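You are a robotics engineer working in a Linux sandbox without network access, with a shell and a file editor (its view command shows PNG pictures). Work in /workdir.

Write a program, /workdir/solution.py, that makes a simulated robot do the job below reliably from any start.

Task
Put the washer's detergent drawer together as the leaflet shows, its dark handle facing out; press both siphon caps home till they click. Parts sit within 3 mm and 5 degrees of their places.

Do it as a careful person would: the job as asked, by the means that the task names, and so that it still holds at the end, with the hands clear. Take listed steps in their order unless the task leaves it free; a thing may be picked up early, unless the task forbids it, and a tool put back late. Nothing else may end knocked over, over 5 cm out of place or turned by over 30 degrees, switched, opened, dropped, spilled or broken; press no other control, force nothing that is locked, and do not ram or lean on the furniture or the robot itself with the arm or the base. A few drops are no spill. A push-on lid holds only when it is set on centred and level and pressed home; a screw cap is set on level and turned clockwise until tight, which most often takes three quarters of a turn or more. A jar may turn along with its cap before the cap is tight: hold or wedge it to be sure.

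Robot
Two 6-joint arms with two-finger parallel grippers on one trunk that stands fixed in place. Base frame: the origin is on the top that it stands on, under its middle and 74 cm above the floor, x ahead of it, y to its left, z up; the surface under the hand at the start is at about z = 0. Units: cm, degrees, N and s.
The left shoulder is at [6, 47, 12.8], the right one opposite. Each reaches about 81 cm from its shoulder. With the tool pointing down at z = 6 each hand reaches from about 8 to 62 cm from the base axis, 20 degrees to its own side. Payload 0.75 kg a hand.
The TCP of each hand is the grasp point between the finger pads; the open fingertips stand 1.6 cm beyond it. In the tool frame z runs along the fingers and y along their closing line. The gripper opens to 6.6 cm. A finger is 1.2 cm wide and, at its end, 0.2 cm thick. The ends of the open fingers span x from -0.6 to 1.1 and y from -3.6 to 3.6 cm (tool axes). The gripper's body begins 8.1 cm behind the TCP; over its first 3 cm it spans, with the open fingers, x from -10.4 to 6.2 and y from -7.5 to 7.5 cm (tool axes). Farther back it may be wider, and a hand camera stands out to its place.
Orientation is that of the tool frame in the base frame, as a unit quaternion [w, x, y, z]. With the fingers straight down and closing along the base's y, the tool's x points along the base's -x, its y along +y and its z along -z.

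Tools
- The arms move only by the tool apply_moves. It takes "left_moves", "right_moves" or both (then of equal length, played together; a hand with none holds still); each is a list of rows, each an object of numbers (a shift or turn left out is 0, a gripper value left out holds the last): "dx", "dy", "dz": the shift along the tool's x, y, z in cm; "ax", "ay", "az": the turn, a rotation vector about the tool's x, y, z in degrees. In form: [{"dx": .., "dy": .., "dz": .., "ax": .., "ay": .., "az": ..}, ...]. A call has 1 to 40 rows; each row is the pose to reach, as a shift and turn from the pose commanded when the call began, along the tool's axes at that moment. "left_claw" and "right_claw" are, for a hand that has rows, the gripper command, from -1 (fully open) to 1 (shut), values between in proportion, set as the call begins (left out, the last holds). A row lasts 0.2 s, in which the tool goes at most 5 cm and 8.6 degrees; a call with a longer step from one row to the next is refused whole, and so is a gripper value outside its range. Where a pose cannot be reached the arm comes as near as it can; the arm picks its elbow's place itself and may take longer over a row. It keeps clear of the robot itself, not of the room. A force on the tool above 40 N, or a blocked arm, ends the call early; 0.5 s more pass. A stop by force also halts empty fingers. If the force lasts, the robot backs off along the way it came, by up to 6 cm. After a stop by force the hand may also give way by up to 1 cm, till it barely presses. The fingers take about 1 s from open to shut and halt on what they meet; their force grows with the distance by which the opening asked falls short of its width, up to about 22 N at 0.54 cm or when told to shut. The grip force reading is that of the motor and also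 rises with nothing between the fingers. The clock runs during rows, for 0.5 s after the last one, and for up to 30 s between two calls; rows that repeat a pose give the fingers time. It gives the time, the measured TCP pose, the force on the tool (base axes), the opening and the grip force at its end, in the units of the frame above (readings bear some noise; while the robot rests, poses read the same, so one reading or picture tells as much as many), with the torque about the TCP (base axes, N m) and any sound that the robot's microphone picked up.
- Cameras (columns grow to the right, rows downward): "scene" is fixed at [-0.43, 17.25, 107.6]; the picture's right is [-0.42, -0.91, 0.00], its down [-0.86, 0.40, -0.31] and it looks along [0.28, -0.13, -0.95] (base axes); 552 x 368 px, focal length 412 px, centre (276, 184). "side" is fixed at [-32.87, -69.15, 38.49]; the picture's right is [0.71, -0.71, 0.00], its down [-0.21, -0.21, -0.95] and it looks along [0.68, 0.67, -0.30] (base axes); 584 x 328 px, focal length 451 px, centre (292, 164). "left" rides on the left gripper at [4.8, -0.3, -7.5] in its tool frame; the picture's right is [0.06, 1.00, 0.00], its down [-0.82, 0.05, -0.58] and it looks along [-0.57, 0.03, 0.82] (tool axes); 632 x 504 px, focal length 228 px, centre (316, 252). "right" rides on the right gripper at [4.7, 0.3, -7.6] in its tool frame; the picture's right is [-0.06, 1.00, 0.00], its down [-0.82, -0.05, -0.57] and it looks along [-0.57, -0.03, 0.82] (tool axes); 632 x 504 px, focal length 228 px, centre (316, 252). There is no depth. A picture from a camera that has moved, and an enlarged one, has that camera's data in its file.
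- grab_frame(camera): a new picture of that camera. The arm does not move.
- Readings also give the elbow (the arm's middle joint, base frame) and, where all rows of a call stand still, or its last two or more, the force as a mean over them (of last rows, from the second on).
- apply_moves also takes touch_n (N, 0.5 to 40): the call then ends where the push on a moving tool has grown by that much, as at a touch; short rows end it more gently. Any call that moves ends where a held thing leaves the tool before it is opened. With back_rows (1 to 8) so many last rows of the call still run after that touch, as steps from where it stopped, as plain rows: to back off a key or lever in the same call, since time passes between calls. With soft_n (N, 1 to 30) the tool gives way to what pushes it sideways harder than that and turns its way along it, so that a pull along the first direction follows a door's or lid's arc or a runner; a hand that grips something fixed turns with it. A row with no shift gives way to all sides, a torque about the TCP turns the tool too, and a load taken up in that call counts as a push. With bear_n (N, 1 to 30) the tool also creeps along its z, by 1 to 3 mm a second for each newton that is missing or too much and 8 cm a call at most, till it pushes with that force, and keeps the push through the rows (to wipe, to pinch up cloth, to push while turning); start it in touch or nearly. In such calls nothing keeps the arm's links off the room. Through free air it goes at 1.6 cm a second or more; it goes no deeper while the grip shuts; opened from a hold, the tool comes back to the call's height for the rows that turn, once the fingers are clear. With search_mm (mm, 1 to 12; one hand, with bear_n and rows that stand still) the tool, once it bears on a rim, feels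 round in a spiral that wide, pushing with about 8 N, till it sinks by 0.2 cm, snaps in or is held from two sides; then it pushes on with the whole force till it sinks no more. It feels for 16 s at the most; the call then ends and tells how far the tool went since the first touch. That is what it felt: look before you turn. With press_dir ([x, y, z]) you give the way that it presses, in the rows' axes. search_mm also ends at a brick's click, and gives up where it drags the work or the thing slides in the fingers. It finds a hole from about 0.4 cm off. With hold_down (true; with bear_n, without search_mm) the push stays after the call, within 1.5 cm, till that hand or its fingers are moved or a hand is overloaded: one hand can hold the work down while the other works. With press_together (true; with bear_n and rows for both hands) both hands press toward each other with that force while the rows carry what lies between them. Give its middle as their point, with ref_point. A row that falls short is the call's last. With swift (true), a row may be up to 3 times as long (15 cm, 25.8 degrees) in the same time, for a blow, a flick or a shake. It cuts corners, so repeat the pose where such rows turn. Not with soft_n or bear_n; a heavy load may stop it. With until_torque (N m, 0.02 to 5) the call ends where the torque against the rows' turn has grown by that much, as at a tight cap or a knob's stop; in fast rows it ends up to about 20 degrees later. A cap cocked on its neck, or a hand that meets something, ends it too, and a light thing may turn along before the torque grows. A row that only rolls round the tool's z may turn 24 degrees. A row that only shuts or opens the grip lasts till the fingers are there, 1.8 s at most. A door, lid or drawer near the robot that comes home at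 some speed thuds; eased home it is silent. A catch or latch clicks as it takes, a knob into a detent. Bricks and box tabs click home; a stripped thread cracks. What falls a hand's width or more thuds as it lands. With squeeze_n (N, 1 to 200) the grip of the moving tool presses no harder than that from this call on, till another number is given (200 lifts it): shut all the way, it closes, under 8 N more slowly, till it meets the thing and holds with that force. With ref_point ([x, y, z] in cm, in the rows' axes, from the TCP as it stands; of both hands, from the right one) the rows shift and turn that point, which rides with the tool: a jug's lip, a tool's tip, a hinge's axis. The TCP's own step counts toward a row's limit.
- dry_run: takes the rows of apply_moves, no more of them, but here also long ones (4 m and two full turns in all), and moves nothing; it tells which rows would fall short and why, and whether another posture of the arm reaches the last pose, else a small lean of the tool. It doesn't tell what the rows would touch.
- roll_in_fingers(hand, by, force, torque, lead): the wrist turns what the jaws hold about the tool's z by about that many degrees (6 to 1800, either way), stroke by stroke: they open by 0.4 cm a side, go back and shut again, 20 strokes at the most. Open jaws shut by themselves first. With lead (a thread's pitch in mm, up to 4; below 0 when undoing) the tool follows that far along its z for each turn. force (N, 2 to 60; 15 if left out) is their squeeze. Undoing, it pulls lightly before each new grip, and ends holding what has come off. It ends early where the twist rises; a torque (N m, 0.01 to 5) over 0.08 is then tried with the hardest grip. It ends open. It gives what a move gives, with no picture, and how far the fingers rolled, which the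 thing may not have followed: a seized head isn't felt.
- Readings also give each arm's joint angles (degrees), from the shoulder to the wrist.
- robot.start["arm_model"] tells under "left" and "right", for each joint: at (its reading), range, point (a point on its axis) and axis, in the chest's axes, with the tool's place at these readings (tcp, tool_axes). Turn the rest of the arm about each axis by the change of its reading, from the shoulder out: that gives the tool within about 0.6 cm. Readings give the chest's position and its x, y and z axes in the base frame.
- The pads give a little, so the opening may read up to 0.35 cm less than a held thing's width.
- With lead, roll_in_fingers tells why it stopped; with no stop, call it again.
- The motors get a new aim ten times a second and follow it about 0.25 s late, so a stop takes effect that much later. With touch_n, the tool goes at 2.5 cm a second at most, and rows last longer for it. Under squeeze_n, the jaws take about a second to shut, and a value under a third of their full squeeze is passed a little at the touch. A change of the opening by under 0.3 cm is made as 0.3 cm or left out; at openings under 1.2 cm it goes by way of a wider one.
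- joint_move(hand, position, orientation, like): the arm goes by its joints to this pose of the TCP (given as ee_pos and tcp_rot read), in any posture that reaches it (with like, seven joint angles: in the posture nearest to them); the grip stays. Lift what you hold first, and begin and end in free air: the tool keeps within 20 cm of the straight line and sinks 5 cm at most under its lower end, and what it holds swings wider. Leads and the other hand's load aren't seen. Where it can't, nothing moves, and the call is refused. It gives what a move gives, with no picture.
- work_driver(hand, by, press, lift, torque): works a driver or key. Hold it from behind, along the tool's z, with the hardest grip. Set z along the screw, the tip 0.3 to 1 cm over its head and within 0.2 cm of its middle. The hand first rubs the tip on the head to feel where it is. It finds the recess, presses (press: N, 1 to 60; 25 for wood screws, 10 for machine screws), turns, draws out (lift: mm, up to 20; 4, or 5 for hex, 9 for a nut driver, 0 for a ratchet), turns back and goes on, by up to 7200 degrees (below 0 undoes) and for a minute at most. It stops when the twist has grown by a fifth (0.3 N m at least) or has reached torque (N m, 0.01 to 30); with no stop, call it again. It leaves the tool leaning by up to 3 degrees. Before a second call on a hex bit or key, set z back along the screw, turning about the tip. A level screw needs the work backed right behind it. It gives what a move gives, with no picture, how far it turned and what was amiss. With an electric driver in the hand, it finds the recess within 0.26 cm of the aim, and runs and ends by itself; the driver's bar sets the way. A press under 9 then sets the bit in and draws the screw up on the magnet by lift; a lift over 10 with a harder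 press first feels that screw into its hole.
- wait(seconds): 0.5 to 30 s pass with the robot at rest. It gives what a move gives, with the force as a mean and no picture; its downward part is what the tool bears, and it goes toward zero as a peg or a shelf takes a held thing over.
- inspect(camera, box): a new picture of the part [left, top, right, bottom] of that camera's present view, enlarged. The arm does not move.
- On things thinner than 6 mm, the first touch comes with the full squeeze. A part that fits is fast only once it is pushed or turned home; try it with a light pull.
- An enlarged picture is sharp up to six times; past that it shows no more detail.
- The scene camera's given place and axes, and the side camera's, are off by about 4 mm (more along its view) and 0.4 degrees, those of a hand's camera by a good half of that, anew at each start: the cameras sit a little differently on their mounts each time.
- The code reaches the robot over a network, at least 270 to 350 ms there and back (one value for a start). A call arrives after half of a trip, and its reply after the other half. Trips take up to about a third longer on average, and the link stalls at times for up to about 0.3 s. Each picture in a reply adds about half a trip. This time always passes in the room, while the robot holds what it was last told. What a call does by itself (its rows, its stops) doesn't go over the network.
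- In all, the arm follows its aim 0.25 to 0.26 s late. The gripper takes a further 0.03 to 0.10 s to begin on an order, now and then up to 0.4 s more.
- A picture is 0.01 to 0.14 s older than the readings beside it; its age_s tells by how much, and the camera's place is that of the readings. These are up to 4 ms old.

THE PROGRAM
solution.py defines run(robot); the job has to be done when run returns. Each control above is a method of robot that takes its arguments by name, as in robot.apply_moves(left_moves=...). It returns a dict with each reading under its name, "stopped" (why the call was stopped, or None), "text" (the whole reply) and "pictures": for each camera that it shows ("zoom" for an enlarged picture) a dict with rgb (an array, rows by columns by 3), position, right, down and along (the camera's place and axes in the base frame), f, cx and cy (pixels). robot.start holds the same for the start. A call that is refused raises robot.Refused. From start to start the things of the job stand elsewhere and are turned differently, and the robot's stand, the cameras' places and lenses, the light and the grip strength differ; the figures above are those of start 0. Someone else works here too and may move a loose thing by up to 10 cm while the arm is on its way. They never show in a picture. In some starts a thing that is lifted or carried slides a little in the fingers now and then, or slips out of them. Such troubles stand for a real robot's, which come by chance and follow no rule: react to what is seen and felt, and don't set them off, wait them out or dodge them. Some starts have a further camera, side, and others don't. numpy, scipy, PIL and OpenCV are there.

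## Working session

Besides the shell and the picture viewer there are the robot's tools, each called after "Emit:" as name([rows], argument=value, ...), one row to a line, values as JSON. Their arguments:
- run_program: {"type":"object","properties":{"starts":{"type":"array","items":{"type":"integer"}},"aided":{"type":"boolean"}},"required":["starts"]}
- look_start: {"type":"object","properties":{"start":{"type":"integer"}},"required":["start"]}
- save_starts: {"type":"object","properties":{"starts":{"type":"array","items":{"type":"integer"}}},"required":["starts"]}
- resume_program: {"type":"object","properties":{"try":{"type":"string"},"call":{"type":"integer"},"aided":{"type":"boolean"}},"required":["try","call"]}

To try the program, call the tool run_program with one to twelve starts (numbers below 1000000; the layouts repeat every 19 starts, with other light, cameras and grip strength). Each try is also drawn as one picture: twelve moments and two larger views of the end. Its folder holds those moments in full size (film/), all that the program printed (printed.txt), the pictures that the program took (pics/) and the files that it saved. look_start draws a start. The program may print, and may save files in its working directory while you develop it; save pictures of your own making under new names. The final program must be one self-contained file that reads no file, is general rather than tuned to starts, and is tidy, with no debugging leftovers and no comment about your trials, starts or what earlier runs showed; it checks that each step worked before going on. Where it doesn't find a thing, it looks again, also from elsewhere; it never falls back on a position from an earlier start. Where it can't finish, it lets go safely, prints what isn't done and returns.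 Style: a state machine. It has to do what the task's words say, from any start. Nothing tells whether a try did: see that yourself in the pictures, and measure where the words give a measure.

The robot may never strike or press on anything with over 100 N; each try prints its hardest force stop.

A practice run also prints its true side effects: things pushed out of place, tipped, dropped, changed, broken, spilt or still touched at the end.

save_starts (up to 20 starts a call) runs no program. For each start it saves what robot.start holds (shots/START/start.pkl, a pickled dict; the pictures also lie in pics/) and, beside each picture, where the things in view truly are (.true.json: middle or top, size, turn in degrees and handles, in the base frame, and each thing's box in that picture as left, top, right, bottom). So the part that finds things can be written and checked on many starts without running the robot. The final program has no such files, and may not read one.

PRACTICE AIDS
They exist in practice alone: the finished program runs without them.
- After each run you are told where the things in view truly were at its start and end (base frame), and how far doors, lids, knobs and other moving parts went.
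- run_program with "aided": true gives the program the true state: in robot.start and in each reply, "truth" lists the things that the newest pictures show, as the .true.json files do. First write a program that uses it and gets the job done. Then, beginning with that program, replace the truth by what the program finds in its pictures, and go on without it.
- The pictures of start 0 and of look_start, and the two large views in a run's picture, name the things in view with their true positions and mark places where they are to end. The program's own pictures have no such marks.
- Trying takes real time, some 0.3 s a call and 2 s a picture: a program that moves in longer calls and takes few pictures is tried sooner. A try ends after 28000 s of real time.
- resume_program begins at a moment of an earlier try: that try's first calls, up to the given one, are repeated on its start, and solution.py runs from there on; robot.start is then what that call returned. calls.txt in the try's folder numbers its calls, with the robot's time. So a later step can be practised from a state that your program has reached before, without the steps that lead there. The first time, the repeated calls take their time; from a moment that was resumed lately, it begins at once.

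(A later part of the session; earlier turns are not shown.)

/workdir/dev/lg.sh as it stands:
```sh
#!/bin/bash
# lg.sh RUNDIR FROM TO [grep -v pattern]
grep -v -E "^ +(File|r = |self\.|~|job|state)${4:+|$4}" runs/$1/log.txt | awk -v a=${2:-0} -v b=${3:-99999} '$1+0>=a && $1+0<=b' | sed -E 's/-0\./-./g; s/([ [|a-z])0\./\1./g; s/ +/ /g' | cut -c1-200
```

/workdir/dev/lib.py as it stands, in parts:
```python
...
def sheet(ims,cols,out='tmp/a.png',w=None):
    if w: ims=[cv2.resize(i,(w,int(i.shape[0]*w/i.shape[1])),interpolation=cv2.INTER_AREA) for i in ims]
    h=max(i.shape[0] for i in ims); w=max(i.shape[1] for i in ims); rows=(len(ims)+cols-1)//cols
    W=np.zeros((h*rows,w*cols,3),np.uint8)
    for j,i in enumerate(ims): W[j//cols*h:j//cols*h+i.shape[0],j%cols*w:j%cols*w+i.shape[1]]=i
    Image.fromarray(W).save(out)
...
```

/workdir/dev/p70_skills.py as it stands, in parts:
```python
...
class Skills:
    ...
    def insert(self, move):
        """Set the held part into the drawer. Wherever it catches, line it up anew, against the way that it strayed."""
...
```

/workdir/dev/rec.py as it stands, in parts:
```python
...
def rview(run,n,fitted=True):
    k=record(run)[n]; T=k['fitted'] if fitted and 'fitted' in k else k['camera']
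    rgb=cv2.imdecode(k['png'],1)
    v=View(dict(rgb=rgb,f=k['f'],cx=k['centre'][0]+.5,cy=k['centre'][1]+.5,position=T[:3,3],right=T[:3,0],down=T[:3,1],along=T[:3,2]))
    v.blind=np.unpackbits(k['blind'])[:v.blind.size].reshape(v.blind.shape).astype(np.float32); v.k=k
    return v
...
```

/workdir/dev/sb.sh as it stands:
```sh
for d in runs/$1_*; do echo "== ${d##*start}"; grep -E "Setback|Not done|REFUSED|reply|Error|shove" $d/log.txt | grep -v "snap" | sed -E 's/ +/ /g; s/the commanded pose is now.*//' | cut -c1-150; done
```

Emit:
run_program(starts=[91,95,96,97,98,99,100,101,102,103,104,105])

```text
start 91: the program ran to its end; ended at 767 s after 356 calls; force stops 0; side effects: none; picture: runs/026_start91/film.png
truly, at the start (base frame, cm): detergent drawer body middle [23.3, 6.0, 2.2], turned -89.0 degrees; divider wall middle [23.1, 32.5, 3.7], turned -84.0 degrees; divider wall middle [24.1, 23.6, 3.7], turned -84.0 degrees; liquid gate middle [23.6, 28.0, 3.7], turned -84.0 degrees; softener insert middle [33.2, -20.8, 2.9], turned -4.0 degrees; bleach insert middle [19.4, -12.5, 2.9], turned 141.0 degrees; drawer fascia middle [4.5, -19.8, 3.0], turned 51.0 degrees; blue siphon cap middle [27.8, -12.3, 1.1], turned 136.0 degrees; green siphon cap middle [15.6, -28.4, 1.1], turned -114.0 degrees; leaflet middle [49.2, 9.6, 13.3], turned -91.0 degrees; slotted holder middle [23.6, 28.0, 1.1], turned -84.0 degrees
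truly, at the end (base frame, cm): detergent drawer body middle [23.3, 6.0, 2.2], turned -89.0 degrees; divider wall middle [23.1, 32.5, 3.7], turned -84.0 degrees; divider wall middle [24.1, 23.6, 3.7], turned -84.0 degrees; liquid gate middle [23.6, 28.0, 3.7], turned -84.0 degrees; softener insert middle [33.2, -20.8, 2.9], turned -4.0 degrees; bleach insert middle [19.4, -12.5, 2.9], turned 141.0 degrees; drawer fascia middle [4.5, -19.8, 3.0], turned 51.0 degrees; blue siphon cap middle [20.9, 6.3, 1.9], turned -70.0 degrees; green siphon cap middle [15.6, -28.4, 1.1], turned -114.0 degrees; slotted holder middle [23.6, 28.0, 1.1], turned -84.0 degrees
calls 356 real 1005 seated 0

start 95: the program ran to its end; ended at 1175 s after 538 calls; force stops 0; side effects: none; picture: runs/026_start95/film.png
truly, at the start (base frame, cm): detergent drawer body middle [21.8, -3.4, 2.2], turned -67.0 degrees; divider wall middle [25.0, 21.8, 3.7], turned -85.0 degrees; divider wall middle [25.7, 12.8, 3.7], turned -85.0 degrees; liquid gate middle [25.4, 17.3, 3.7], turned -85.0 degrees; softener insert middle [24.2, -33.2, 2.9], turned -7.0 degrees; bleach insert middle [46.3, -31.1, 2.9], turned -148.0 degrees; drawer fascia middle [27.1, -23.1, 3.0], turned 1.0 degrees; blue siphon cap middle [39.0, 10.0, 1.1], turned -75.0 degrees; green siphon cap middle [8.5, -27.1, 1.1], turned 56.0 degrees; slotted holder middle [25.4, 17.3, 1.1], turned -85.0 degrees
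truly, at the end (base frame, cm): detergent drawer body middle [22.2, -4.0, 2.2], turned -67.0 degrees; divider wall middle [22.1, -1.1, 3.3], turned 113.0 degrees; divider wall middle [24.2, -6.1, 3.3], turned -67.0 degrees; liquid gate middle [21.9, 2.0, 3.3], turned -157.0 degrees; softener insert middle [19.5, -5.0, 3.3], turned -67.0 degrees; bleach insert middle [21.6, -10.3, 3.3], turned 112.0 degrees; drawer fascia middle [12.9, -7.9, 3.8], turned -67.0 degrees; blue siphon cap middle [28.9, -1.2, 3.2], turned 14.0 degrees; green siphon cap middle [31.0, -6.3, 3.2], turned -60.0 degrees; slotted holder middle [25.3, 17.7, 1.1], turned -85.0 degrees
calls 538 real 1628 seated 8

start 96: the program ran to its end; ended at 1117 s after 516 calls; force stops 0; side effects: none; picture: runs/026_start96/film.png
truly, at the start (base frame, cm): detergent drawer body middle [23.5, -0.2, 2.2], turned -81.0 degrees; divider wall middle [24.3, 27.0, 3.7], turned -110.0 degrees; divider wall middle [21.2, 18.5, 3.7], turned -110.0 degrees; liquid gate middle [22.7, 22.8, 3.7], turned -110.0 degrees; softener insert middle [20.2, -37.7, 2.9], turned -6.0 degrees; bleach insert middle [-1.2, -17.5, 2.9], turned 96.0 degrees; drawer fascia middle [13.5, -24.5, 3.0], turned -90.0 degrees; blue siphon cap middle [6.6, -10.5, 1.1], turned -29.0 degrees; green siphon cap middle [28.0, -21.5, 1.1], turned -174.0 degrees; slotted holder middle [22.7, 22.8, 1.1], turned -110.0 degrees
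truly, at the end (base frame, cm): detergent drawer body middle [24.0, -0.6, 2.2], turned -81.0 degrees; divider wall middle [25.5, -3.1, 3.3], turned -81.0 degrees; divider wall middle [24.7, 2.2, 3.3], turned 99.0 degrees; liquid gate middle [25.1, 5.4, 3.3], turned 9.0 degrees; softener insert middle [21.1, -1.2, 3.3], turned -81.0 degrees; bleach insert middle [22.0, -6.6, 3.3], turned -81.0 degrees; drawer fascia middle [14.0, -2.2, 3.8], turned -81.0 degrees; blue siphon cap middle [31.1, 0.5, 3.2], turned -42.0 degrees; green siphon cap middle [32.0, -4.9, 3.2], turned 66.0 degrees; slotted holder middle [22.8, 23.1, 1.1], turned -109.0 degrees
calls 516 real 1540 seated 8

start 97: the program ran to its end; ended at 1233 s after 576 calls; force stops 0; side effects: none; picture: runs/026_start97/film.png
truly, at the start (base frame, cm): detergent drawer body middle [18.8, 2.9, 2.2], turned -94.0 degrees; divider wall middle [10.6, 26.3, 3.7], turned -63.0 degrees; divider wall middle [14.7, 18.3, 3.7], turned -63.0 degrees; liquid gate middle [12.6, 22.3, 3.7], turned -63.0 degrees; softener insert middle [4.6, -18.9, 2.9], turned -61.0 degrees; bleach insert middle [23.5, -17.1, 2.9], turned 38.0 degrees; drawer fascia middle [36.6, -27.9, 3.0], turned -174.0 degrees; blue siphon cap middle [13.8, -27.0, 1.1], turned -91.0 degrees; green siphon cap middle [30.5, -15.2, 1.1], turned 92.0 degrees; leaflet middle [44.1, 3.0, 13.3], turned -90.0 degrees; slotted holder middle [12.6, 22.3, 1.1], turned -63.0 degrees
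truly, at the end (base frame, cm): detergent drawer body middle [20.2, -2.4, 2.2], turned -75.0 degrees; divider wall middle [20.4, 0.5, 3.3], turned -75.0 degrees; divider wall middle [21.9, -4.8, 3.3], turned -75.0 degrees; liquid gate middle [20.7, 3.6, 3.3], turned 16.0 degrees; softener insert middle [17.4, -3.2, 3.3], turned -75.0 degrees; bleach insert middle [18.8, -8.5, 3.3], turned -75.0 degrees; drawer fascia middle [10.4, -5.1, 3.8], turned -75.0 degrees; blue siphon cap middle [27.2, -0.5, 3.2], turned -56.0 degrees; green siphon cap middle [28.7, -5.8, 3.2], turned -54.0 degrees; slotted holder middle [12.4, 22.8, 1.1], turned -63.0 degrees
calls 576 real 1754 seated 8

start 98: the program ran to its end; ended at 1122 s after 537 calls; force stops 0; side effects: none; picture: runs/026_start98/film.png
truly, at the start (base frame, cm): detergent drawer body middle [32.4, 1.2, 2.2], turned 87.0 degrees; divider wall middle [33.2, 24.5, 3.7], turned -87.0 degrees; divider wall middle [33.6, 15.5, 3.7], turned -87.0 degrees; liquid gate middle [33.4, 20.0, 3.7], turned -87.0 degrees; softener insert middle [39.4, -13.7, 2.9], turned -175.0 degrees; bleach insert middle [30.6, -18.6, 2.9], turned -66.0 degrees; drawer fascia middle [11.5, -27.6, 3.0], turned -9.0 degrees; blue siphon cap middle [26.8, -32.1, 1.1], turned 149.0 degrees; green siphon cap middle [42.6, -26.1, 1.1], turned 12.0 degrees; slotted holder middle [33.4, 20.0, 1.1], turned -87.0 degrees; leaflet middle [56.8, -1.6, 13.3], turned -91.0 degrees
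truly, at the end (base frame, cm): detergent drawer body middle [32.4, 1.2, 2.2], turned 87.0 degrees; divider wall middle [31.3, -1.5, 3.3], turned -93.0 degrees; divider wall middle [31.6, 4.0, 3.3], turned 87.0 degrees; liquid gate middle [30.1, -4.5, 3.3], turned 177.0 degrees; softener insert middle [35.4, 1.1, 3.3], turned 87.0 degrees; bleach insert middle [35.7, 6.6, 3.3], turned -93.0 degrees; drawer fascia middle [42.5, 0.7, 3.8], turned 87.0 degrees; blue siphon cap middle [25.2, 1.6, 3.2], turned -89.0 degrees; green siphon cap middle [25.5, 7.1, 3.2], turned -109.0 degrees; slotted holder middle [33.3, 20.3, 1.1], turned -86.0 degrees
calls 537 real 1584 seated 8

start 99: the program ran to its end; ended at 1310 s after 615 calls; force stops 0; side effects: none; picture: runs/026_start99/film.png
truly, at the start (base frame, cm): detergent drawer body middle [22.7, -3.0, 2.2], turned -172.0 degrees; divider wall middle [31.5, 24.8, 3.7], turned -70.0 degrees; divider wall middle [34.5, 16.3, 3.7], turned -70.0 degrees; liquid gate middle [33.0, 20.5, 3.7], turned -70.0 degrees; softener insert middle [41.9, -19.8, 2.9], turned -36.0 degrees; bleach insert middle [38.4, -38.9, 2.9], turned 119.0 degrees; drawer fascia middle [25.3, -19.8, 3.0], turned 11.0 degrees; blue siphon cap middle [46.8, -38.0, 1.1], turned -129.0 degrees; green siphon cap middle [36.6, -29.7, 1.1], turned 104.0 degrees; slotted holder middle [33.0, 20.5, 1.1], turned -70.0 degrees; leaflet middle [59.2, 3.9, 13.3], turned -89.0 degrees
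truly, at the end (base frame, cm): detergent drawer body middle [22.9, -3.1, 2.2], turned -172.0 degrees; divider wall middle [25.7, -3.9, 3.3], turned 8.0 degrees; divider wall middle [20.3, -4.5, 3.3], turned -173.0 degrees; liquid gate middle [28.8, -4.4, 3.3], turned 97.0 degrees; softener insert middle [22.5, -0.2, 3.3], turned -172.0 degrees; bleach insert middle [17.0, -1.0, 3.3], turned -173.0 degrees; drawer fascia middle [21.5, 6.9, 3.8], turned -172.0 degrees; blue siphon cap middle [23.8, -10.3, 3.2], turned -58.0 degrees; green siphon cap middle [18.3, -11.0, 3.2], turned -14.0 degrees; slotted holder middle [32.7, 20.9, 1.1], turned -69.0 degrees
calls 615 real 1695 seated 8

start 100: the program ran to its end; ended at 1118 s after 523 calls; force stops 0; side effects: none; picture: runs/026_start100/film.png
truly, at the start (base frame, cm): detergent drawer body middle [36.2, 3.2, 2.2], turned -96.0 degrees; divider wall middle [40.1, 28.6, 3.7], turned -100.0 degrees; divider wall middle [38.6, 19.7, 3.7], turned -100.0 degrees; liquid gate middle [39.3, 24.1, 3.7], turned -100.0 degrees; softener insert middle [34.7, -13.4, 2.9], turned -97.0 degrees; bleach insert middle [32.7, -20.8, 2.9], turned 95.0 degrees; drawer fascia middle [23.5, -21.4, 3.0], turned -109.0 degrees; blue siphon cap middle [48.5, -22.8, 1.1], turned 62.0 degrees; green siphon cap middle [45.7, -11.8, 1.1], turned 114.0 degrees; slotted holder middle [39.3, 24.1, 1.1], turned -100.0 degrees; leaflet middle [64.4, 6.3, 13.3], turned -90.0 degrees
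truly, at the end (base frame, cm): detergent drawer body middle [35.9, 3.2, 2.2], turned -96.0 degrees; divider wall middle [36.8, 0.3, 3.3], turned 84.0 degrees; divider wall middle [37.3, 5.7, 3.3], turned -96.0 degrees; liquid gate middle [38.6, 8.6, 3.3], turned -6.0 degrees; softener insert middle [33.0, 3.4, 3.3], turned 84.0 degrees; bleach insert middle [32.4, -2.0, 3.3], turned -96.0 degrees; drawer fascia middle [25.9, 4.3, 3.8], turned -96.0 degrees; blue siphon cap middle [43.1, 2.4, 3.2], turned -146.0 degrees; green siphon cap middle [42.6, -3.1, 3.2], turned 179.0 degrees; slotted holder middle [39.3, 24.3, 1.1], turned -100.0 degrees
calls 523 real 1521 seated 8

start 101: the program ran to its end; ended at 1278 s after 757 calls; force stops 0; side effects: none; picture: runs/026_start101/film.png
truly, at the start (base frame, cm): detergent drawer body middle [29.7, 2.8, 2.2], turned -88.0 degrees; divider wall middle [34.3, 27.2, 3.7], turned -52.0 degrees; divider wall middle [39.9, 20.1, 3.7], turned -52.0 degrees; liquid gate middle [37.1, 23.6, 3.7], turned -52.0 degrees; softener insert middle [47.0, -7.4, 2.9], turned 86.0 degrees; bleach insert middle [43.8, -20.6, 2.9], turned 45.0 degrees; drawer fascia middle [29.1, -18.6, 3.0], turned 7.0 degrees; blue siphon cap middle [22.2, -8.7, 1.0], turned -131.0 degrees; green siphon cap middle [47.1, 4.4, 1.1], turned -124.0 degrees; slotted holder middle [37.1, 23.6, 1.1], turned -52.0 degrees; leaflet middle [63.7, 5.2, 13.3], turned -90.0 degrees
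truly, at the end (base frame, cm): detergent drawer body middle [30.5, 3.6, 2.2], turned -86.0 degrees; divider wall middle [34.3, 27.2, 3.7], turned -52.0 degrees; divider wall middle [39.9, 20.1, 3.7], turned -52.0 degrees; liquid gate middle [37.1, 23.6, 3.7], turned -52.0 degrees; softener insert middle [32.6, -27.0, 3.8], turned 161.0 degrees; bleach insert middle [43.8, -20.6, 2.9], turned 45.0 degrees; drawer fascia middle [29.4, -20.6, 1.1], turned 11.0 degrees; blue siphon cap middle [28.7, 1.4, 1.5], turned 78.0 degrees; green siphon cap middle [47.1, 4.4, 1.1], turned -124.0 degrees; slotted holder middle [37.1, 23.6, 1.1], turned -52.0 degrees
calls 757 real 1737 seated 0

start 102: the program ran to its end; ended at 1196 s after 557 calls; force stops 0; side effects: none; picture: runs/026_start102/film.png
truly, at the start (base frame, cm): detergent drawer body middle [27.5, -2.3, 2.2], turned -103.0 degrees; divider wall middle [29.0, 23.5, 3.7], turned -107.0 degrees; divider wall middle [26.3, 14.9, 3.7], turned -107.0 degrees; liquid gate middle [27.6, 19.2, 3.7], turned -107.0 degrees; softener insert middle [2.8, -11.3, 2.9], turned -64.0 degrees; bleach insert middle [54.5, -28.1, 2.9], turned 136.0 degrees; drawer fascia middle [28.1, -31.1, 3.0], turned -87.0 degrees; blue siphon cap middle [35.2, -18.9, 1.1], turned -103.0 degrees; green siphon cap middle [42.4, -25.8, 1.1], turned -82.0 degrees; leaflet middle [54.9, 1.0, 13.3], turned -88.0 degrees; slotted holder middle [27.6, 19.2, 1.1], turned -107.0 degrees
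truly, at the end (base frame, cm): detergent drawer body middle [27.9, -3.2, 2.2], turned -103.0 degrees; divider wall middle [28.4, -6.1, 3.3], turned -103.0 degrees; divider wall middle [29.6, -0.8, 3.3], turned -103.0 degrees; liquid gate middle [31.2, 1.9, 3.3], turned -13.0 degrees; softener insert middle [25.0, -2.6, 3.3], turned 77.0 degrees; bleach insert middle [23.8, -7.8, 3.3], turned 77.0 degrees; drawer fascia middle [18.0, -0.8, 3.8], turned -103.0 degrees; blue siphon cap middle [35.0, -4.8, 3.2], turned -70.0 degrees; green siphon cap middle [33.7, -10.2, 3.2], turned -58.0 degrees; slotted holder middle [27.6, 19.2, 1.1], turned -107.0 degrees
calls 557 real 1640 seated 8

start 103: the program ran to its end; ended at 2135 s after 1220 calls; force stops 0; side effects: none; picture: runs/026_start103/film.png
truly, at the start (base frame, cm): detergent drawer body middle [21.0, 7.5, 2.2], turned -116.0 degrees; divider wall middle [33.2, 35.2, 3.7], turned -62.0 degrees; divider wall middle [37.5, 27.3, 3.7], turned -62.0 degrees; liquid gate middle [35.4, 31.3, 3.7], turned -62.0 degrees; softener insert middle [6.4, -10.5, 2.9], turned 40.0 degrees; bleach insert middle [32.9, -21.8, 2.9], turned -55.0 degrees; drawer fascia middle [37.8, -9.4, 3.0], turned -3.0 degrees; blue siphon cap middle [40.1, 0.2, 1.1], turned -11.0 degrees; green siphon cap middle [42.4, -17.1, 1.1], turned -170.0 degrees; slotted holder middle [35.4, 31.3, 1.1], turned -62.0 degrees; leaflet middle [59.1, 8.0, 13.3], turned -90.0 degrees
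truly, at the end (base frame, cm): detergent drawer body middle [21.1, 7.3, 2.2], turned -116.0 degrees; divider wall middle [23.2, 9.3, 3.3], turned -116.0 degrees; divider wall middle [20.9, 4.4, 3.3], turned 64.0 degrees; liquid gate middle [25.5, 11.5, 3.3], turned -26.0 degrees; softener insert middle [18.5, 8.6, 3.3], turned 64.0 degrees; bleach insert middle [16.0, 3.7, 3.3], turned 63.0 degrees; drawer fascia middle [37.6, -12.8, 1.1], turned 3.0 degrees; blue siphon cap middle [27.6, 4.1, 3.2], turned -32.0 degrees; green siphon cap middle [25.1, -0.8, 3.2], turned -48.0 degrees; slotted holder middle [34.9, 31.8, 1.1], turned -63.0 degrees
calls 1220 real 3099 seated 7

start 104: the program ran to its end; ended at 1108 s after 496 calls; force stops 0; side effects: none; picture: runs/026_start104/film.png
truly, at the start (base frame, cm): detergent drawer body middle [21.8, -2.0, 2.2], turned -77.0 degrees; divider wall middle [24.0, 25.5, 3.7], turned -97.0 degrees; divider wall middle [22.8, 16.6, 3.7], turned -97.0 degrees; liquid gate middle [23.4, 21.1, 3.7], turned -97.0 degrees; softener insert middle [44.6, -13.2, 2.9], turned -84.0 degrees; bleach insert middle [33.0, -34.9, 2.9], turned 53.0 degrees; drawer fascia middle [19.8, -29.8, 3.0], turned -124.0 degrees; blue siphon cap middle [36.8, 16.3, 1.1], turned -70.0 degrees; green siphon cap middle [36.2, -25.2, 1.1], turned 118.0 degrees; leaflet middle [59.2, 7.0, 13.3], turned -90.0 degrees; slotted holder middle [23.4, 21.1, 1.1], turned -97.0 degrees
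truly, at the end (base frame, cm): detergent drawer body middle [22.2, -2.3, 2.2], turned -77.0 degrees; divider wall middle [22.6, 0.6, 3.3], turned -77.0 degrees; divider wall middle [23.8, -4.7, 3.3], turned -77.0 degrees; liquid gate middle [23.0, 3.8, 3.3], turned -168.0 degrees; softener insert middle [19.4, -2.8, 3.3], turned -77.0 degrees; bleach insert middle [20.6, -8.2, 3.3], turned -77.0 degrees; drawer fascia middle [12.4, -4.4, 3.8], turned -78.0 degrees; blue siphon cap middle [29.3, -0.7, 3.2], turned -66.0 degrees; green siphon cap middle [30.5, -6.1, 3.2], turned -79.0 degrees; slotted holder middle [23.4, 21.3, 1.1], turned -98.0 degrees
calls 496 real 1558 seated 8

start 105: the program ran to its end; ended at 1190 s after 568 calls; force stops 0; side effects: none; picture: runs/026_start105/film.png
truly, at the start (base frame, cm): detergent drawer body middle [22.6, -0.9, 2.2], turned -98.0 degrees; divider wall middle [27.4, 21.6, 3.7], turned -92.0 degrees; divider wall middle [27.0, 12.6, 3.7], turned -92.0 degrees; liquid gate middle [27.2, 17.1, 3.7], turned -92.0 degrees; softener insert middle [54.8, -21.3, 2.9], turned -82.0 degrees; bleach insert middle [46.8, -32.7, 2.9], turned 155.0 degrees; drawer fascia middle [17.1, -29.5, 3.0], turned 166.0 degrees; blue siphon cap middle [41.4, 6.1, 1.1], turned 97.0 degrees; green siphon cap middle [31.5, -19.0, 1.1], turned 68.0 degrees; leaflet middle [55.5, 8.7, 13.3], turned -90.0 degrees; slotted holder middle [27.2, 17.1, 1.1], turned -92.0 degrees
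truly, at the end (base frame, cm): detergent drawer body middle [25.9, 1.3, 2.2], turned -100.0 degrees; divider wall middle [27.5, 3.8, 3.3], turned 80.0 degrees; divider wall middle [26.5, -1.6, 3.3], turned 80.0 degrees; liquid gate middle [29.0, 6.5, 3.3], turned -10.0 degrees; softener insert middle [23.0, 1.8, 3.3], turned -100.0 degrees; bleach insert middle [22.1, -3.6, 3.3], turned -100.0 degrees; drawer fascia middle [16.0, 3.1, 3.8], turned -100.0 degrees; blue siphon cap middle [33.1, 0.0, 3.2], turned 59.0 degrees; green siphon cap middle [32.1, -5.4, 3.2], turned -72.0 degrees; slotted holder middle [27.1, 17.9, 1.1], turned -92.0 degrees
calls 568 real 1643 seated 8
```

```bash
cd /workdir; bash dev/sb.sh 026 | cut -c1-400; bash dev/lg.sh 026_start91 0 150 'learn| at |set_command|reply' | grep -v "False None" | cut -c1-150 | head -60
```

```text
== 100
== 101
 260 528 Setback: the blue cap does not go in.
 294 607 Setback: the blue cap is not in the drawer.
 410 786 Setback: cannot find the blue cap.
 488 887 Setback: cannot find the blue cap.
 568 1004 Setback: the blue cap is not where it was.
 577 1024 Setback: the blue cap is not where it was.
 658 1146 Setback: the blue cap is not where it was.
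 755 1276 Setback: cannot find the blue cap.
 757 1278 Not done: the blue cap is not in; the green cap is not in; the right divider is not in; the left divider is not in; the gate is not in; the 
== 102
 64 153 Setback: the blue cap is not where it was.
 71 169 Setback: the blue cap is not where it was.
 139 313 Setback: the green cap is not where it was.
 147 329 Setback: the green cap is not where it was.
== 103
 142 312 Setback: the green cap is not where it was.
 602 1222 Setback: cannot find the fascia.
 699 1369 Setback: cannot find the fascia.
 795 1520 Setback: cannot find the fascia.
 884 1650 Setback: cannot find the fascia.
 974 1787 Setback: cannot find the fascia.
1021 1840 Setback: the fascia is not where it was.
1119 1987 Setback: cannot find the fascia.
1218 2133 Setback: cannot find the fascia.
1220 2135 Not done: the fascia is not in.
== 104
== 105
 63 149 Setback: the blue cap is not where it was.
 465 964 TAKE shove drawer left cost 1.8 lean 0>0
== 91
 97 177 Setback: the drawer has moved.
 122 224 Setback: the left camera does not see the drawer well.
 147 286 Setback: the left camera does not see the drawer well.
 171 342 Setback: the left camera does not see the drawer well.
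 195 402 Setback: the left camera does not see the drawer well.
 219 461 Setback: the left camera does not see the drawer well.
 330 720 Setback: the blue cap is not in the drawer.
 352 756 Setback: the blue cap is not where it was.
 356 767 Not done: the blue cap is not in; the green cap is not in; the right divider is not in; the left divider is not in; the gate is not in; the s
== 95
 85 193 Setback: the blue cap is not where it was.
 119 266 Setback: the blue cap is not where it was.
== 96
 143 326 Setback: the green cap is not where it was.
== 97
 413 883 TAKE shove drawer left cost 5.6 lean 1>1
 488 1035 TAKE shove drawer left cost 9.5 lean 1>1
== 98
 85 202 Setback: the blue cap is not where it was.
== 99
 473 1012 Setback: the fingers have not closed on the fascia.
 488 1041 Setback: the fingers have not closed on the fascia.
 529 1130 Setback: the fingers have not closed on the fascia.
 545 1164 Setback: the fingers have not closed on the fascia.
 48 20 confirm fascia True [ 4.5 -18.6 50.9] 42:s fa.86
 49 20 confirm softener insert True [ 33.4 -19.8 -4.2] 43:s so.93
 50 20 confirm bleach insert True [ 19.6 -11.5 141.1] 44:s bl.97
 51 20 confirm gate True [23.8 29.1 7.1] 45:s ga.92
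 52 20 confirm blue cap True [ 28. -11.3 135.7] 46:s bl.95
 53 20 confirm green cap True [ 15.8 -27.3 65.6] 47:s gr.96
 55 20 confirm right divider True [24.3 24.6 6.6] 49:s ri.87
 57 20 confirm left divider True [23.3 33.6 6.5] 51:s le.94
 77 109 confirm drawer True [24. 4.6 95.6] 65:l dr.55
 77 109 search drawer True 
 97 177 confirm drawer False [24. 4.6 95.6] 72:s dr.14
 97 177 Setback: the drawer has moved.
 99 177 confirm drawer False [24. 4.6 95.6] 74:s dr.15
 101 177 confirm drawer True [ 26.1 5.6 -179.2] 76:s dr.58
 122 224 Setback: the left camera does not see the drawer well.
 123 226 get_clear left None 77:l dr.32 | 78:l dr.32 | 79:l dr.31 | 80:l dr.32 | 81:l dr.25 | 82:l dr.30 | 83:l dr.34 | 84:l dr.25 | 85:l dr.28 | 86:l
 127 234 confirm drawer True [ 26.1 5.6 -179.2] 88:s dr.56
 147 286 Setback: the left camera does not see the drawer well.
 148 288 get_clear left None 89:l dr.22 | 90:l dr.40 | 91:l dr.35 | 92:l dr.23 | 93:l dr.19 | 94:l dr.35 | 95:l dr.36 | 96:l dr.36 | 97:l dr.38 | 98:l
```

```bash
cd /workdir; bash dev/lg.sh 026_start101 30 330 'learn| at |set_command|reply' | grep -v "False None" | cut -c1-150 | head -50; echo; grep -n -E "TAKE.*fascia|examine fascia|Setback|search" runs/026_start103/log.txt | cut -c1-130 | head -20
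```

```text
 37 89 confirm drawer True [ 31.3 3.6 -88.1] 20:s dr.99
 38 89 find_side_wall 66.00000000000014 
 40 89 confirm drawer True [ 31.3 3.6 -88.1] 23:s dr.99
 59 145 confirm drawer True [ 31.3 3.5 -88.1] 30:s dr.99
 61 145 confirm drawer True [ 31.3 3.5 -88.1] 32:s dr.99
 62 145 confirm blue cap True [ 22.6 -7.9 138.8] 33:s bl.83
 65 156 look blue cap [ 22.2 -7.5 138.5] drift [.14 .03 -.01|-.0 .1 -.0] 34:r bl.64
 65 156 examine blue cap [ 22.2 -7.5 138.5] 
 65 156 TAKE park blue cap right cost 7.8 lean 20>20
 68 164 look blue cap [ 22.7 -7.9 138.3] drift [.03 .05 .32|-.0 .1 -.0] 35:r bl.94
 70 166 look blue cap [ 22.7 -7.9 138.3] drift [.02 .06 .30|-.0 .0 -.0] 36:r bl.93
 73 172 take opening 2.01 slip [-.03 .00 -.02|.0 .0 .0] 
 79 194 touch_down 
 86 207 confirm drawer True [ 32.2 4.3 -87.1] 38:s dr.99
 87 207 confirm blue cap True [ 24.3 -27.3 -72. ] 39:s bl.80
 87 207 TAKE seat blue cap right cost 2.6 lean 50>41
 90 216 look blue cap [ 24.7 -27.4 -70.9] drift [.13 .04 .15|-.0 .1 -.0] 40:r bl.76
 92 219 look blue cap [ 24.7 -27.4 -71.3] drift [.14 .05 .16|-.0 .1 -.0] 41:r bl.68
 97 230 take opening 2.01 slip [-.01 .00 -.02|.0 -.1 .0] 
 98 233 INSERT seat blue cap right cost 2.6 lean 50>41 q [44. 48. 55. 46. 72. 87.]
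 105 255 observe [-.27 .01 6.06|.0 1.1 .2] grip [.06 .02 -.13|.0 -1.2 .0] dr [ 31.9 4.2 -87.2] q.68 42:r dr.52 bl.63 | 43:l dr.96 bl.83
 109 262 observe [.13 -.09 4.10|.3 -1.3 .3] grip [.07 .04 -.19|-.0 .1 -.0] dr [ 31.9 4.2 -87.2] q.75 44:r dr.62 bl.61 | 45:l dr.95 bl.86
 117 276 observe [-.31 .05 3.30|.3 .1 -.5] grip [.03 .04 -.15|-.1 1.4 -.1] dr [ 31.9 4.2 -87.2] q.74 46:r dr.60 bl.63 | 47:l dr.92 bl.87
 121 281 observe [.29 -.07 4.20|-.2 -.4 -.4] grip [.03 .03 -.16|-.1 1.3 -.1] dr [ 32. 4.2 -87.2] q.76 48:r dr.62 bl.63 | 49:l dr.95 bl.87
 136 308 observe [-.19 .08 3.32|.8 .1 -.3] grip [-.00 .03 -.13|-.1 2.8 -.1] dr [ 31.8 4.2 -87.3] q.74 50:r dr.59 bl.62 | 51:l dr.92 bl.82
 140 316 observe [.14 -.02 4.50|.1 .2 -.2] grip [.00 .03 -.14|-.1 2.7 -.1] dr [ 31.7 4.2 -87.3] q.78 52:r dr.54 bl.67 | 53:l dr.94 bl.86
 157 348 observe [-.14 .00 3.33|1.2 -.5 -.2] grip [-.06 .03 -.09|-.1 5.4 -.1] dr [ 31.5 4.2 -87.3] q.76 54:r dr.55 bl.66 | 55:l dr.92 bl.87
 161 354 observe [.11 -.07 4.71|-.1 .6 -.0] grip [-.06 .02 -.08|-.0 5.0 -.0] dr [ 31.4 4.2 -87.4] q.77 56:r dr.53 bl.67 | 57:l dr.94 bl.82
 170 370 observe [-.17 .08 3.33|1.1 -.1 -.3] grip [-.10 .02 -.07|-.2 7.0 -.2] dr [ 31.3 4.2 -87.4] q.78 58:r dr.55 bl.67 | 59:l dr.92 bl.87
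 174 377 observe [.26 -.16 4.20|-.1 -.4 .1] grip [-.10 .03 -.07|-.1 7.2 -.1] dr [ 31.1 4.2 -87.4] q.78 60:r dr.49 bl.70 | 61:l dr.93 bl.87
 183 394 observe [-.20 -.01 3.34|.7 .2 -.1] grip [-.14 .03 -.03|-.1 8.7 -.1] dr [ 31. 4.2 -87.5] q.85 62:r dr.57 bl.85 | 63:l dr.91 bl.82
 187 401 observe [.13 -.05 4.65|.3 .1 -.1] grip [-.13 .02 -.06|-.0 8.7 -.0] dr [ 30.8 4.2 -87.5] q.78 64:r dr.51 bl.77 | 65:l dr.93 bl.85
 198 420 observe [-.17 .00 3.33|.4 .7 -.1] grip [-.15 .03 -.04|-.1 9.6 -.1] dr [ 30.7 4.2 -87.5] q.79 66:r dr.52 bl.71 | 67:l dr.92 bl.85
 202 427 observe [.07 .01 4.42|.0 .2 -.3] grip [-.15 .03 -.05|-.1 9.5 -.1] dr [ 30.6 4.3 -87.6] q.78 68:r dr.51 bl.71 | 69:l dr.94 bl.86
 215 450 observe [-.20 .08 3.33|.3 1.2 -.3] grip [-.15 .03 -.04|-.1 9.7 -.1] dr [ 30.5 4.3 -87.5] q.82 70:r dr.52 bl.71 | 71:l dr.92 bl.84
 219 457 observe [.16 -.30 4.47|-.2 -.2 .1] grip [-.15 .03 -.05|-.1 9.8 -.1] dr [ 30.3 4.3 -87.6] q.85 72:r dr.54 bl.84 | 73:l dr.95 bl.88
 230 476 observe [-.22 -.06 3.33|.3 1.1 -.2] grip [-.15 .03 -.04|-.1 9.9 -.1] dr [ 30.2 4.2 -87.6] q.83 74:r dr.52 bl.74 | 75:l dr.91 bl.87
 234 483 observe [.36 -.10 4.22|-.3 -.2 .0] grip [-.15 .03 -.04|-.0 9.8 -.0] dr [ 30.1 4.3 -87.7] q.84 76:r dr.56 bl.85 | 77:l dr.93 bl.86
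 245 503 observe [-.07 .05 3.31|.3 .9 -.2] grip [-.15 .03 -.06|-.1 10.1 -.1] dr [ 29.9 4.3 -87.7] q.78 78:r dr.49 bl.71 | 79:l dr.90 bl.87
 249 509 observe [-.02 .03 4.62|-.1 .4 -.1] grip [-.15 .03 -.06|-.0 9.9 -.0] dr [ 29.8 4.3 -87.7] q.82 80:r dr.49 bl.81 | 81:l dr.94 bl.85
 260 528 observe [-.26 .05 3.31|.5 1.0 .1] grip [-.16 .03 -.05|-.1 10.2 -.1] dr [ 29.6 4.3 -87.7] q.78 82:r dr.52 bl.68 | 83:l dr.92 bl.88
 260 528 !! insert the blue cap does not go in 
 260 528 Setback: the blue cap does not go in.
 261 532 get_clear left None 
 263 536 get_clear right blue cap 
 269 555 confirm drawer True [32.2 4.3 93.1] 85:s dr.90
 269 555 INSERT seat blue cap right cost 1.1 lean 10>41 q [54. 31. 87. 51. 55. 83.]
 275 575 observe [.10 -.06 6.09|-.1 -.0 .1] grip [-.15 .03 -.07|.0 10.5 .0] dr [32.1 4.3 93. ] q.82 86:r dr.63 bl.75 | 87:l dr.84 bl.86
 279 581 observe [.10 .02 4.37|.4 -.3 -.4] grip [-.14 .02 -.05|.0 9.9 .0] dr [32.1 4.3 93. ] q.85 88:r dr.69 bl.81 | 89:l dr.83 bl.87
 284 589 observe [.02 -.01 2.37|-.3 .4 -.0] grip [-.15 .03 -.06|.0 10.3 .0] dr [32.1 4.3 93.1] q.80 90:r dr.55 bl.77 | 91:l dr.77 bl.87

65: 142   312 Setback: the green cap is not where it was.
314: 602  1222   search fascia False 
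315: 602  1222 Setback: cannot find the fascia.
369: 699  1369   search fascia False 
370: 699  1369 Setback: cannot find the fascia.
423: 795  1520   search fascia False 
424: 795  1520 Setback: cannot find the fascia.
471: 884  1650   search fascia False 
472: 884  1650 Setback: cannot find the fascia.
520: 974  1787   search fascia False 
521: 974  1787 Setback: cannot find the fascia.
545:1017  1826   search fascia True 
547:1021  1840 Setback: the fascia is not where it was.
601:1119  1987   search fascia False 
602:1119  1987 Setback: cannot find the fascia.
658:1218  2133   search fascia False 
659:1218  2133 Setback: cannot find the fascia.
```

View /workdir/runs/026_start101/film.png

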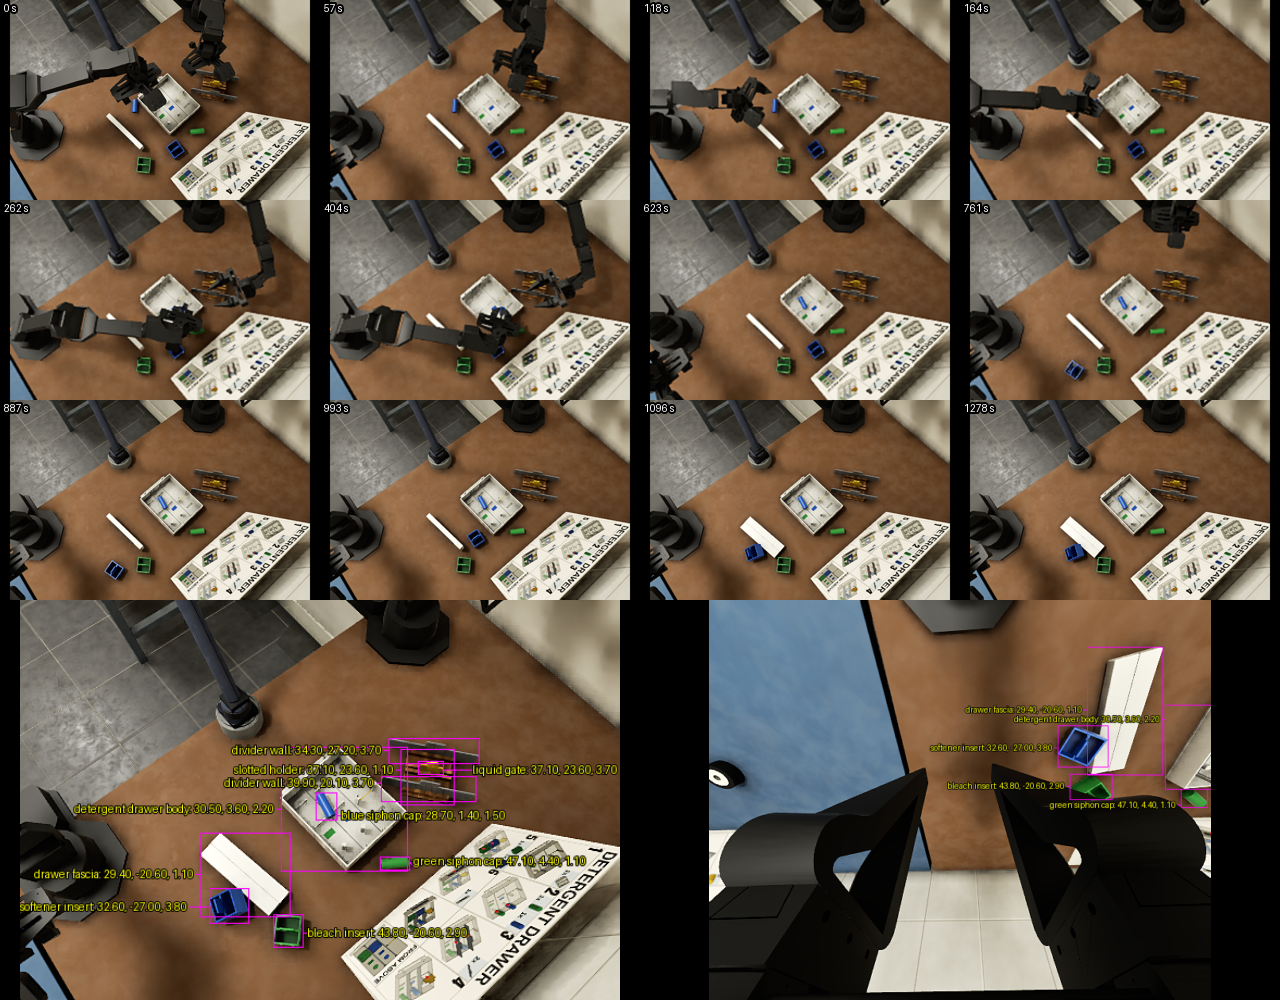

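```bash
cd /workdir; cat dev/vs.py; bash dev/lg.sh 026_start103 60 160 'learn| at |set_command|reply|observe' | cut -c1-130 | head -40
```

```text
"""vs.py rundir ids [cols] [width]: contact sheet of annotated views"""
from lib import *
ids=eval(sys.argv[2]); ims=[np.array(Image.open(f'runs/{sys.argv[1]}/v{i:03d}.jpg')) for i in ids if os.path.exists(f'runs/{sys.argv[1]}/v{i:03d}.jpg')]
sheet(ims,int(sys.argv[3]) if len(sys.argv)>3 else 3,w=int(sys.argv[4]) if len(sys.argv)>4 else None)
 61 142 look blue cap [ 40. .9 168.9] drift [.05 .00 .05|-.0 -.1 .1] 33:l bl.89
 61 142 examine blue cap [ 40. .9 -11.1] 
 61 142 TAKE park blue cap right cost 5.3 lean 20>20
 66 159 look blue cap [ 39.8 .9 -10.8] drift [-.06 .01 -.06|-.0 -.1 .0] 34:r bl.96
 68 161 look blue cap [ 39.8 .9 -10.5] drift [-.05 .01 -.02|-.0 -.1 .0] 35:r bl.94
 71 167 take opening 1.99 slip [.08 .00 .20|.0 -.1 .0] 
 77 185 touch_down 
 83 196 confirm drawer True [ 21.9 7.7 -115.7] 37:s dr.90
 84 196 confirm blue cap True [ 42. -31.4 -61.1] 38:s bl.94
 85 196 confirm green cap False [ 42.3 -16.4 -169.5] 39:s gr.02
 87 196 confirm green cap False None 41:s 
 88 196 confirm green cap True [ 34.6 -23.8 37.8] 42:s gr.30
 88 196 TAKE seat blue cap right cost 2.6 lean 43>47
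 91 206 look blue cap [ 42.2 -31.6 -60.9] drift [.02 .00 .06|-.0 .0 .0] 43:r bl.91
 93 208 look blue cap [ 42.2 -31.6 -60.9] drift [.03 -.01 .05|.0 .1 .0] 44:r bl.84
 98 218 take opening 1.97 slip [-.08 .00 .02|.0 .1 .0] 
 99 221 INSERT seat blue cap right cost 2.6 lean 43>47 q [ 51. 44. 67. 48. 76. -109.]
 124 266 release True [-.04 .03 .11|.3 .3 -.0] q.80 53:r dr.93 bl.80 | 54:l dr.95 bl.74
 130 288 look drawer [ 21.8 7.7 -115.6] drift [.01 .02 -.00|-.1 -.0 -.0] 55:l dr.96
 135 298 press 1 
 139 305 confirm drawer True [ 21.9 7.7 -115.5] 57:s dr.90
 140 305 confirm green cap True [ 34.5 -23.8 36.1] 58:s gr.58
 142 312 !! look the green cap is not where it was 59:r gr.02
 142 312 Setback: the green cap is not where it was.
 143 315 get_clear right None 
 146 320 confirm drawer True [ 21.9 7.7 -115.6] 61:s dr.89
 147 320 confirm green cap False [ 34.5 -23.8 36.1] 62:s gr.58
 149 320 confirm green cap True [ 39.2 -42.5 172.9] 64:s gr.94
 151 327 look green cap [ 39.1 -42.7 172.9] drift [.06 .03 .10|-.0 .0 -.0] 65:r gr.90
 151 327 examine green cap [ 39.1 -42.7 172.9] 
 151 327 TAKE seat green cap right cost 4.2 lean 43>47
 155 338 look green cap [ 39.2 -42.6 173. ] drift [.01 -.02 -.03|.0 .2 -.0] 66:r gr.78
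 157 341 look green cap [ 39.3 -42.7 172.8] drift [-.01 -.02 -.08|.1 .3 -.1] 67:r gr.78
 160 348 take opening 1.97 slip [.02 .00 .02|.0 -.3 .0] 
```

```bash
cd /workdir; python - <<'E'
import sys; sys.path.insert(0,'dev')
from rec import *
ims=[]
for n in (32,34,35,36,40,43):
    v=rview('026_start103',n,False); im=(255*(v.rgb.clip(0,255)/255)**.75).astype(np.uint8); im=np.ascontiguousarray(im); cv2.putText(im,f"{n} call {v.k['call']}",(5,25),0,0.8,(255,255,0),2); ims.append(im)
sheet(ims,3,w=560)
E
sed -n 72,84p runs/026_start103/calls.txt | tr '\n' ';'; grep -n "reply" runs/026_start103/log.txt | head -5 | cut -c1-200
```

```text
72 169.8 s apply_moves;73 175.8 s apply_moves;74 179.0 s apply_moves;75 180.4 s apply_moves;76 182.7 s apply_moves;77 184.9 s apply_moves;78 186.1 s apply_moves;79 188.0 s apply_moves;80 190.2 s apply_moves;81 195.7 s apply_moves;82 196.0 s grab_frame;83 196.5 s inspect;84 197.1 s inspect;60: 134   294    reply apply_moves {'heard': 'snap'} None
97: 200   436    reply apply_moves {'heard': 'snap'} None
```

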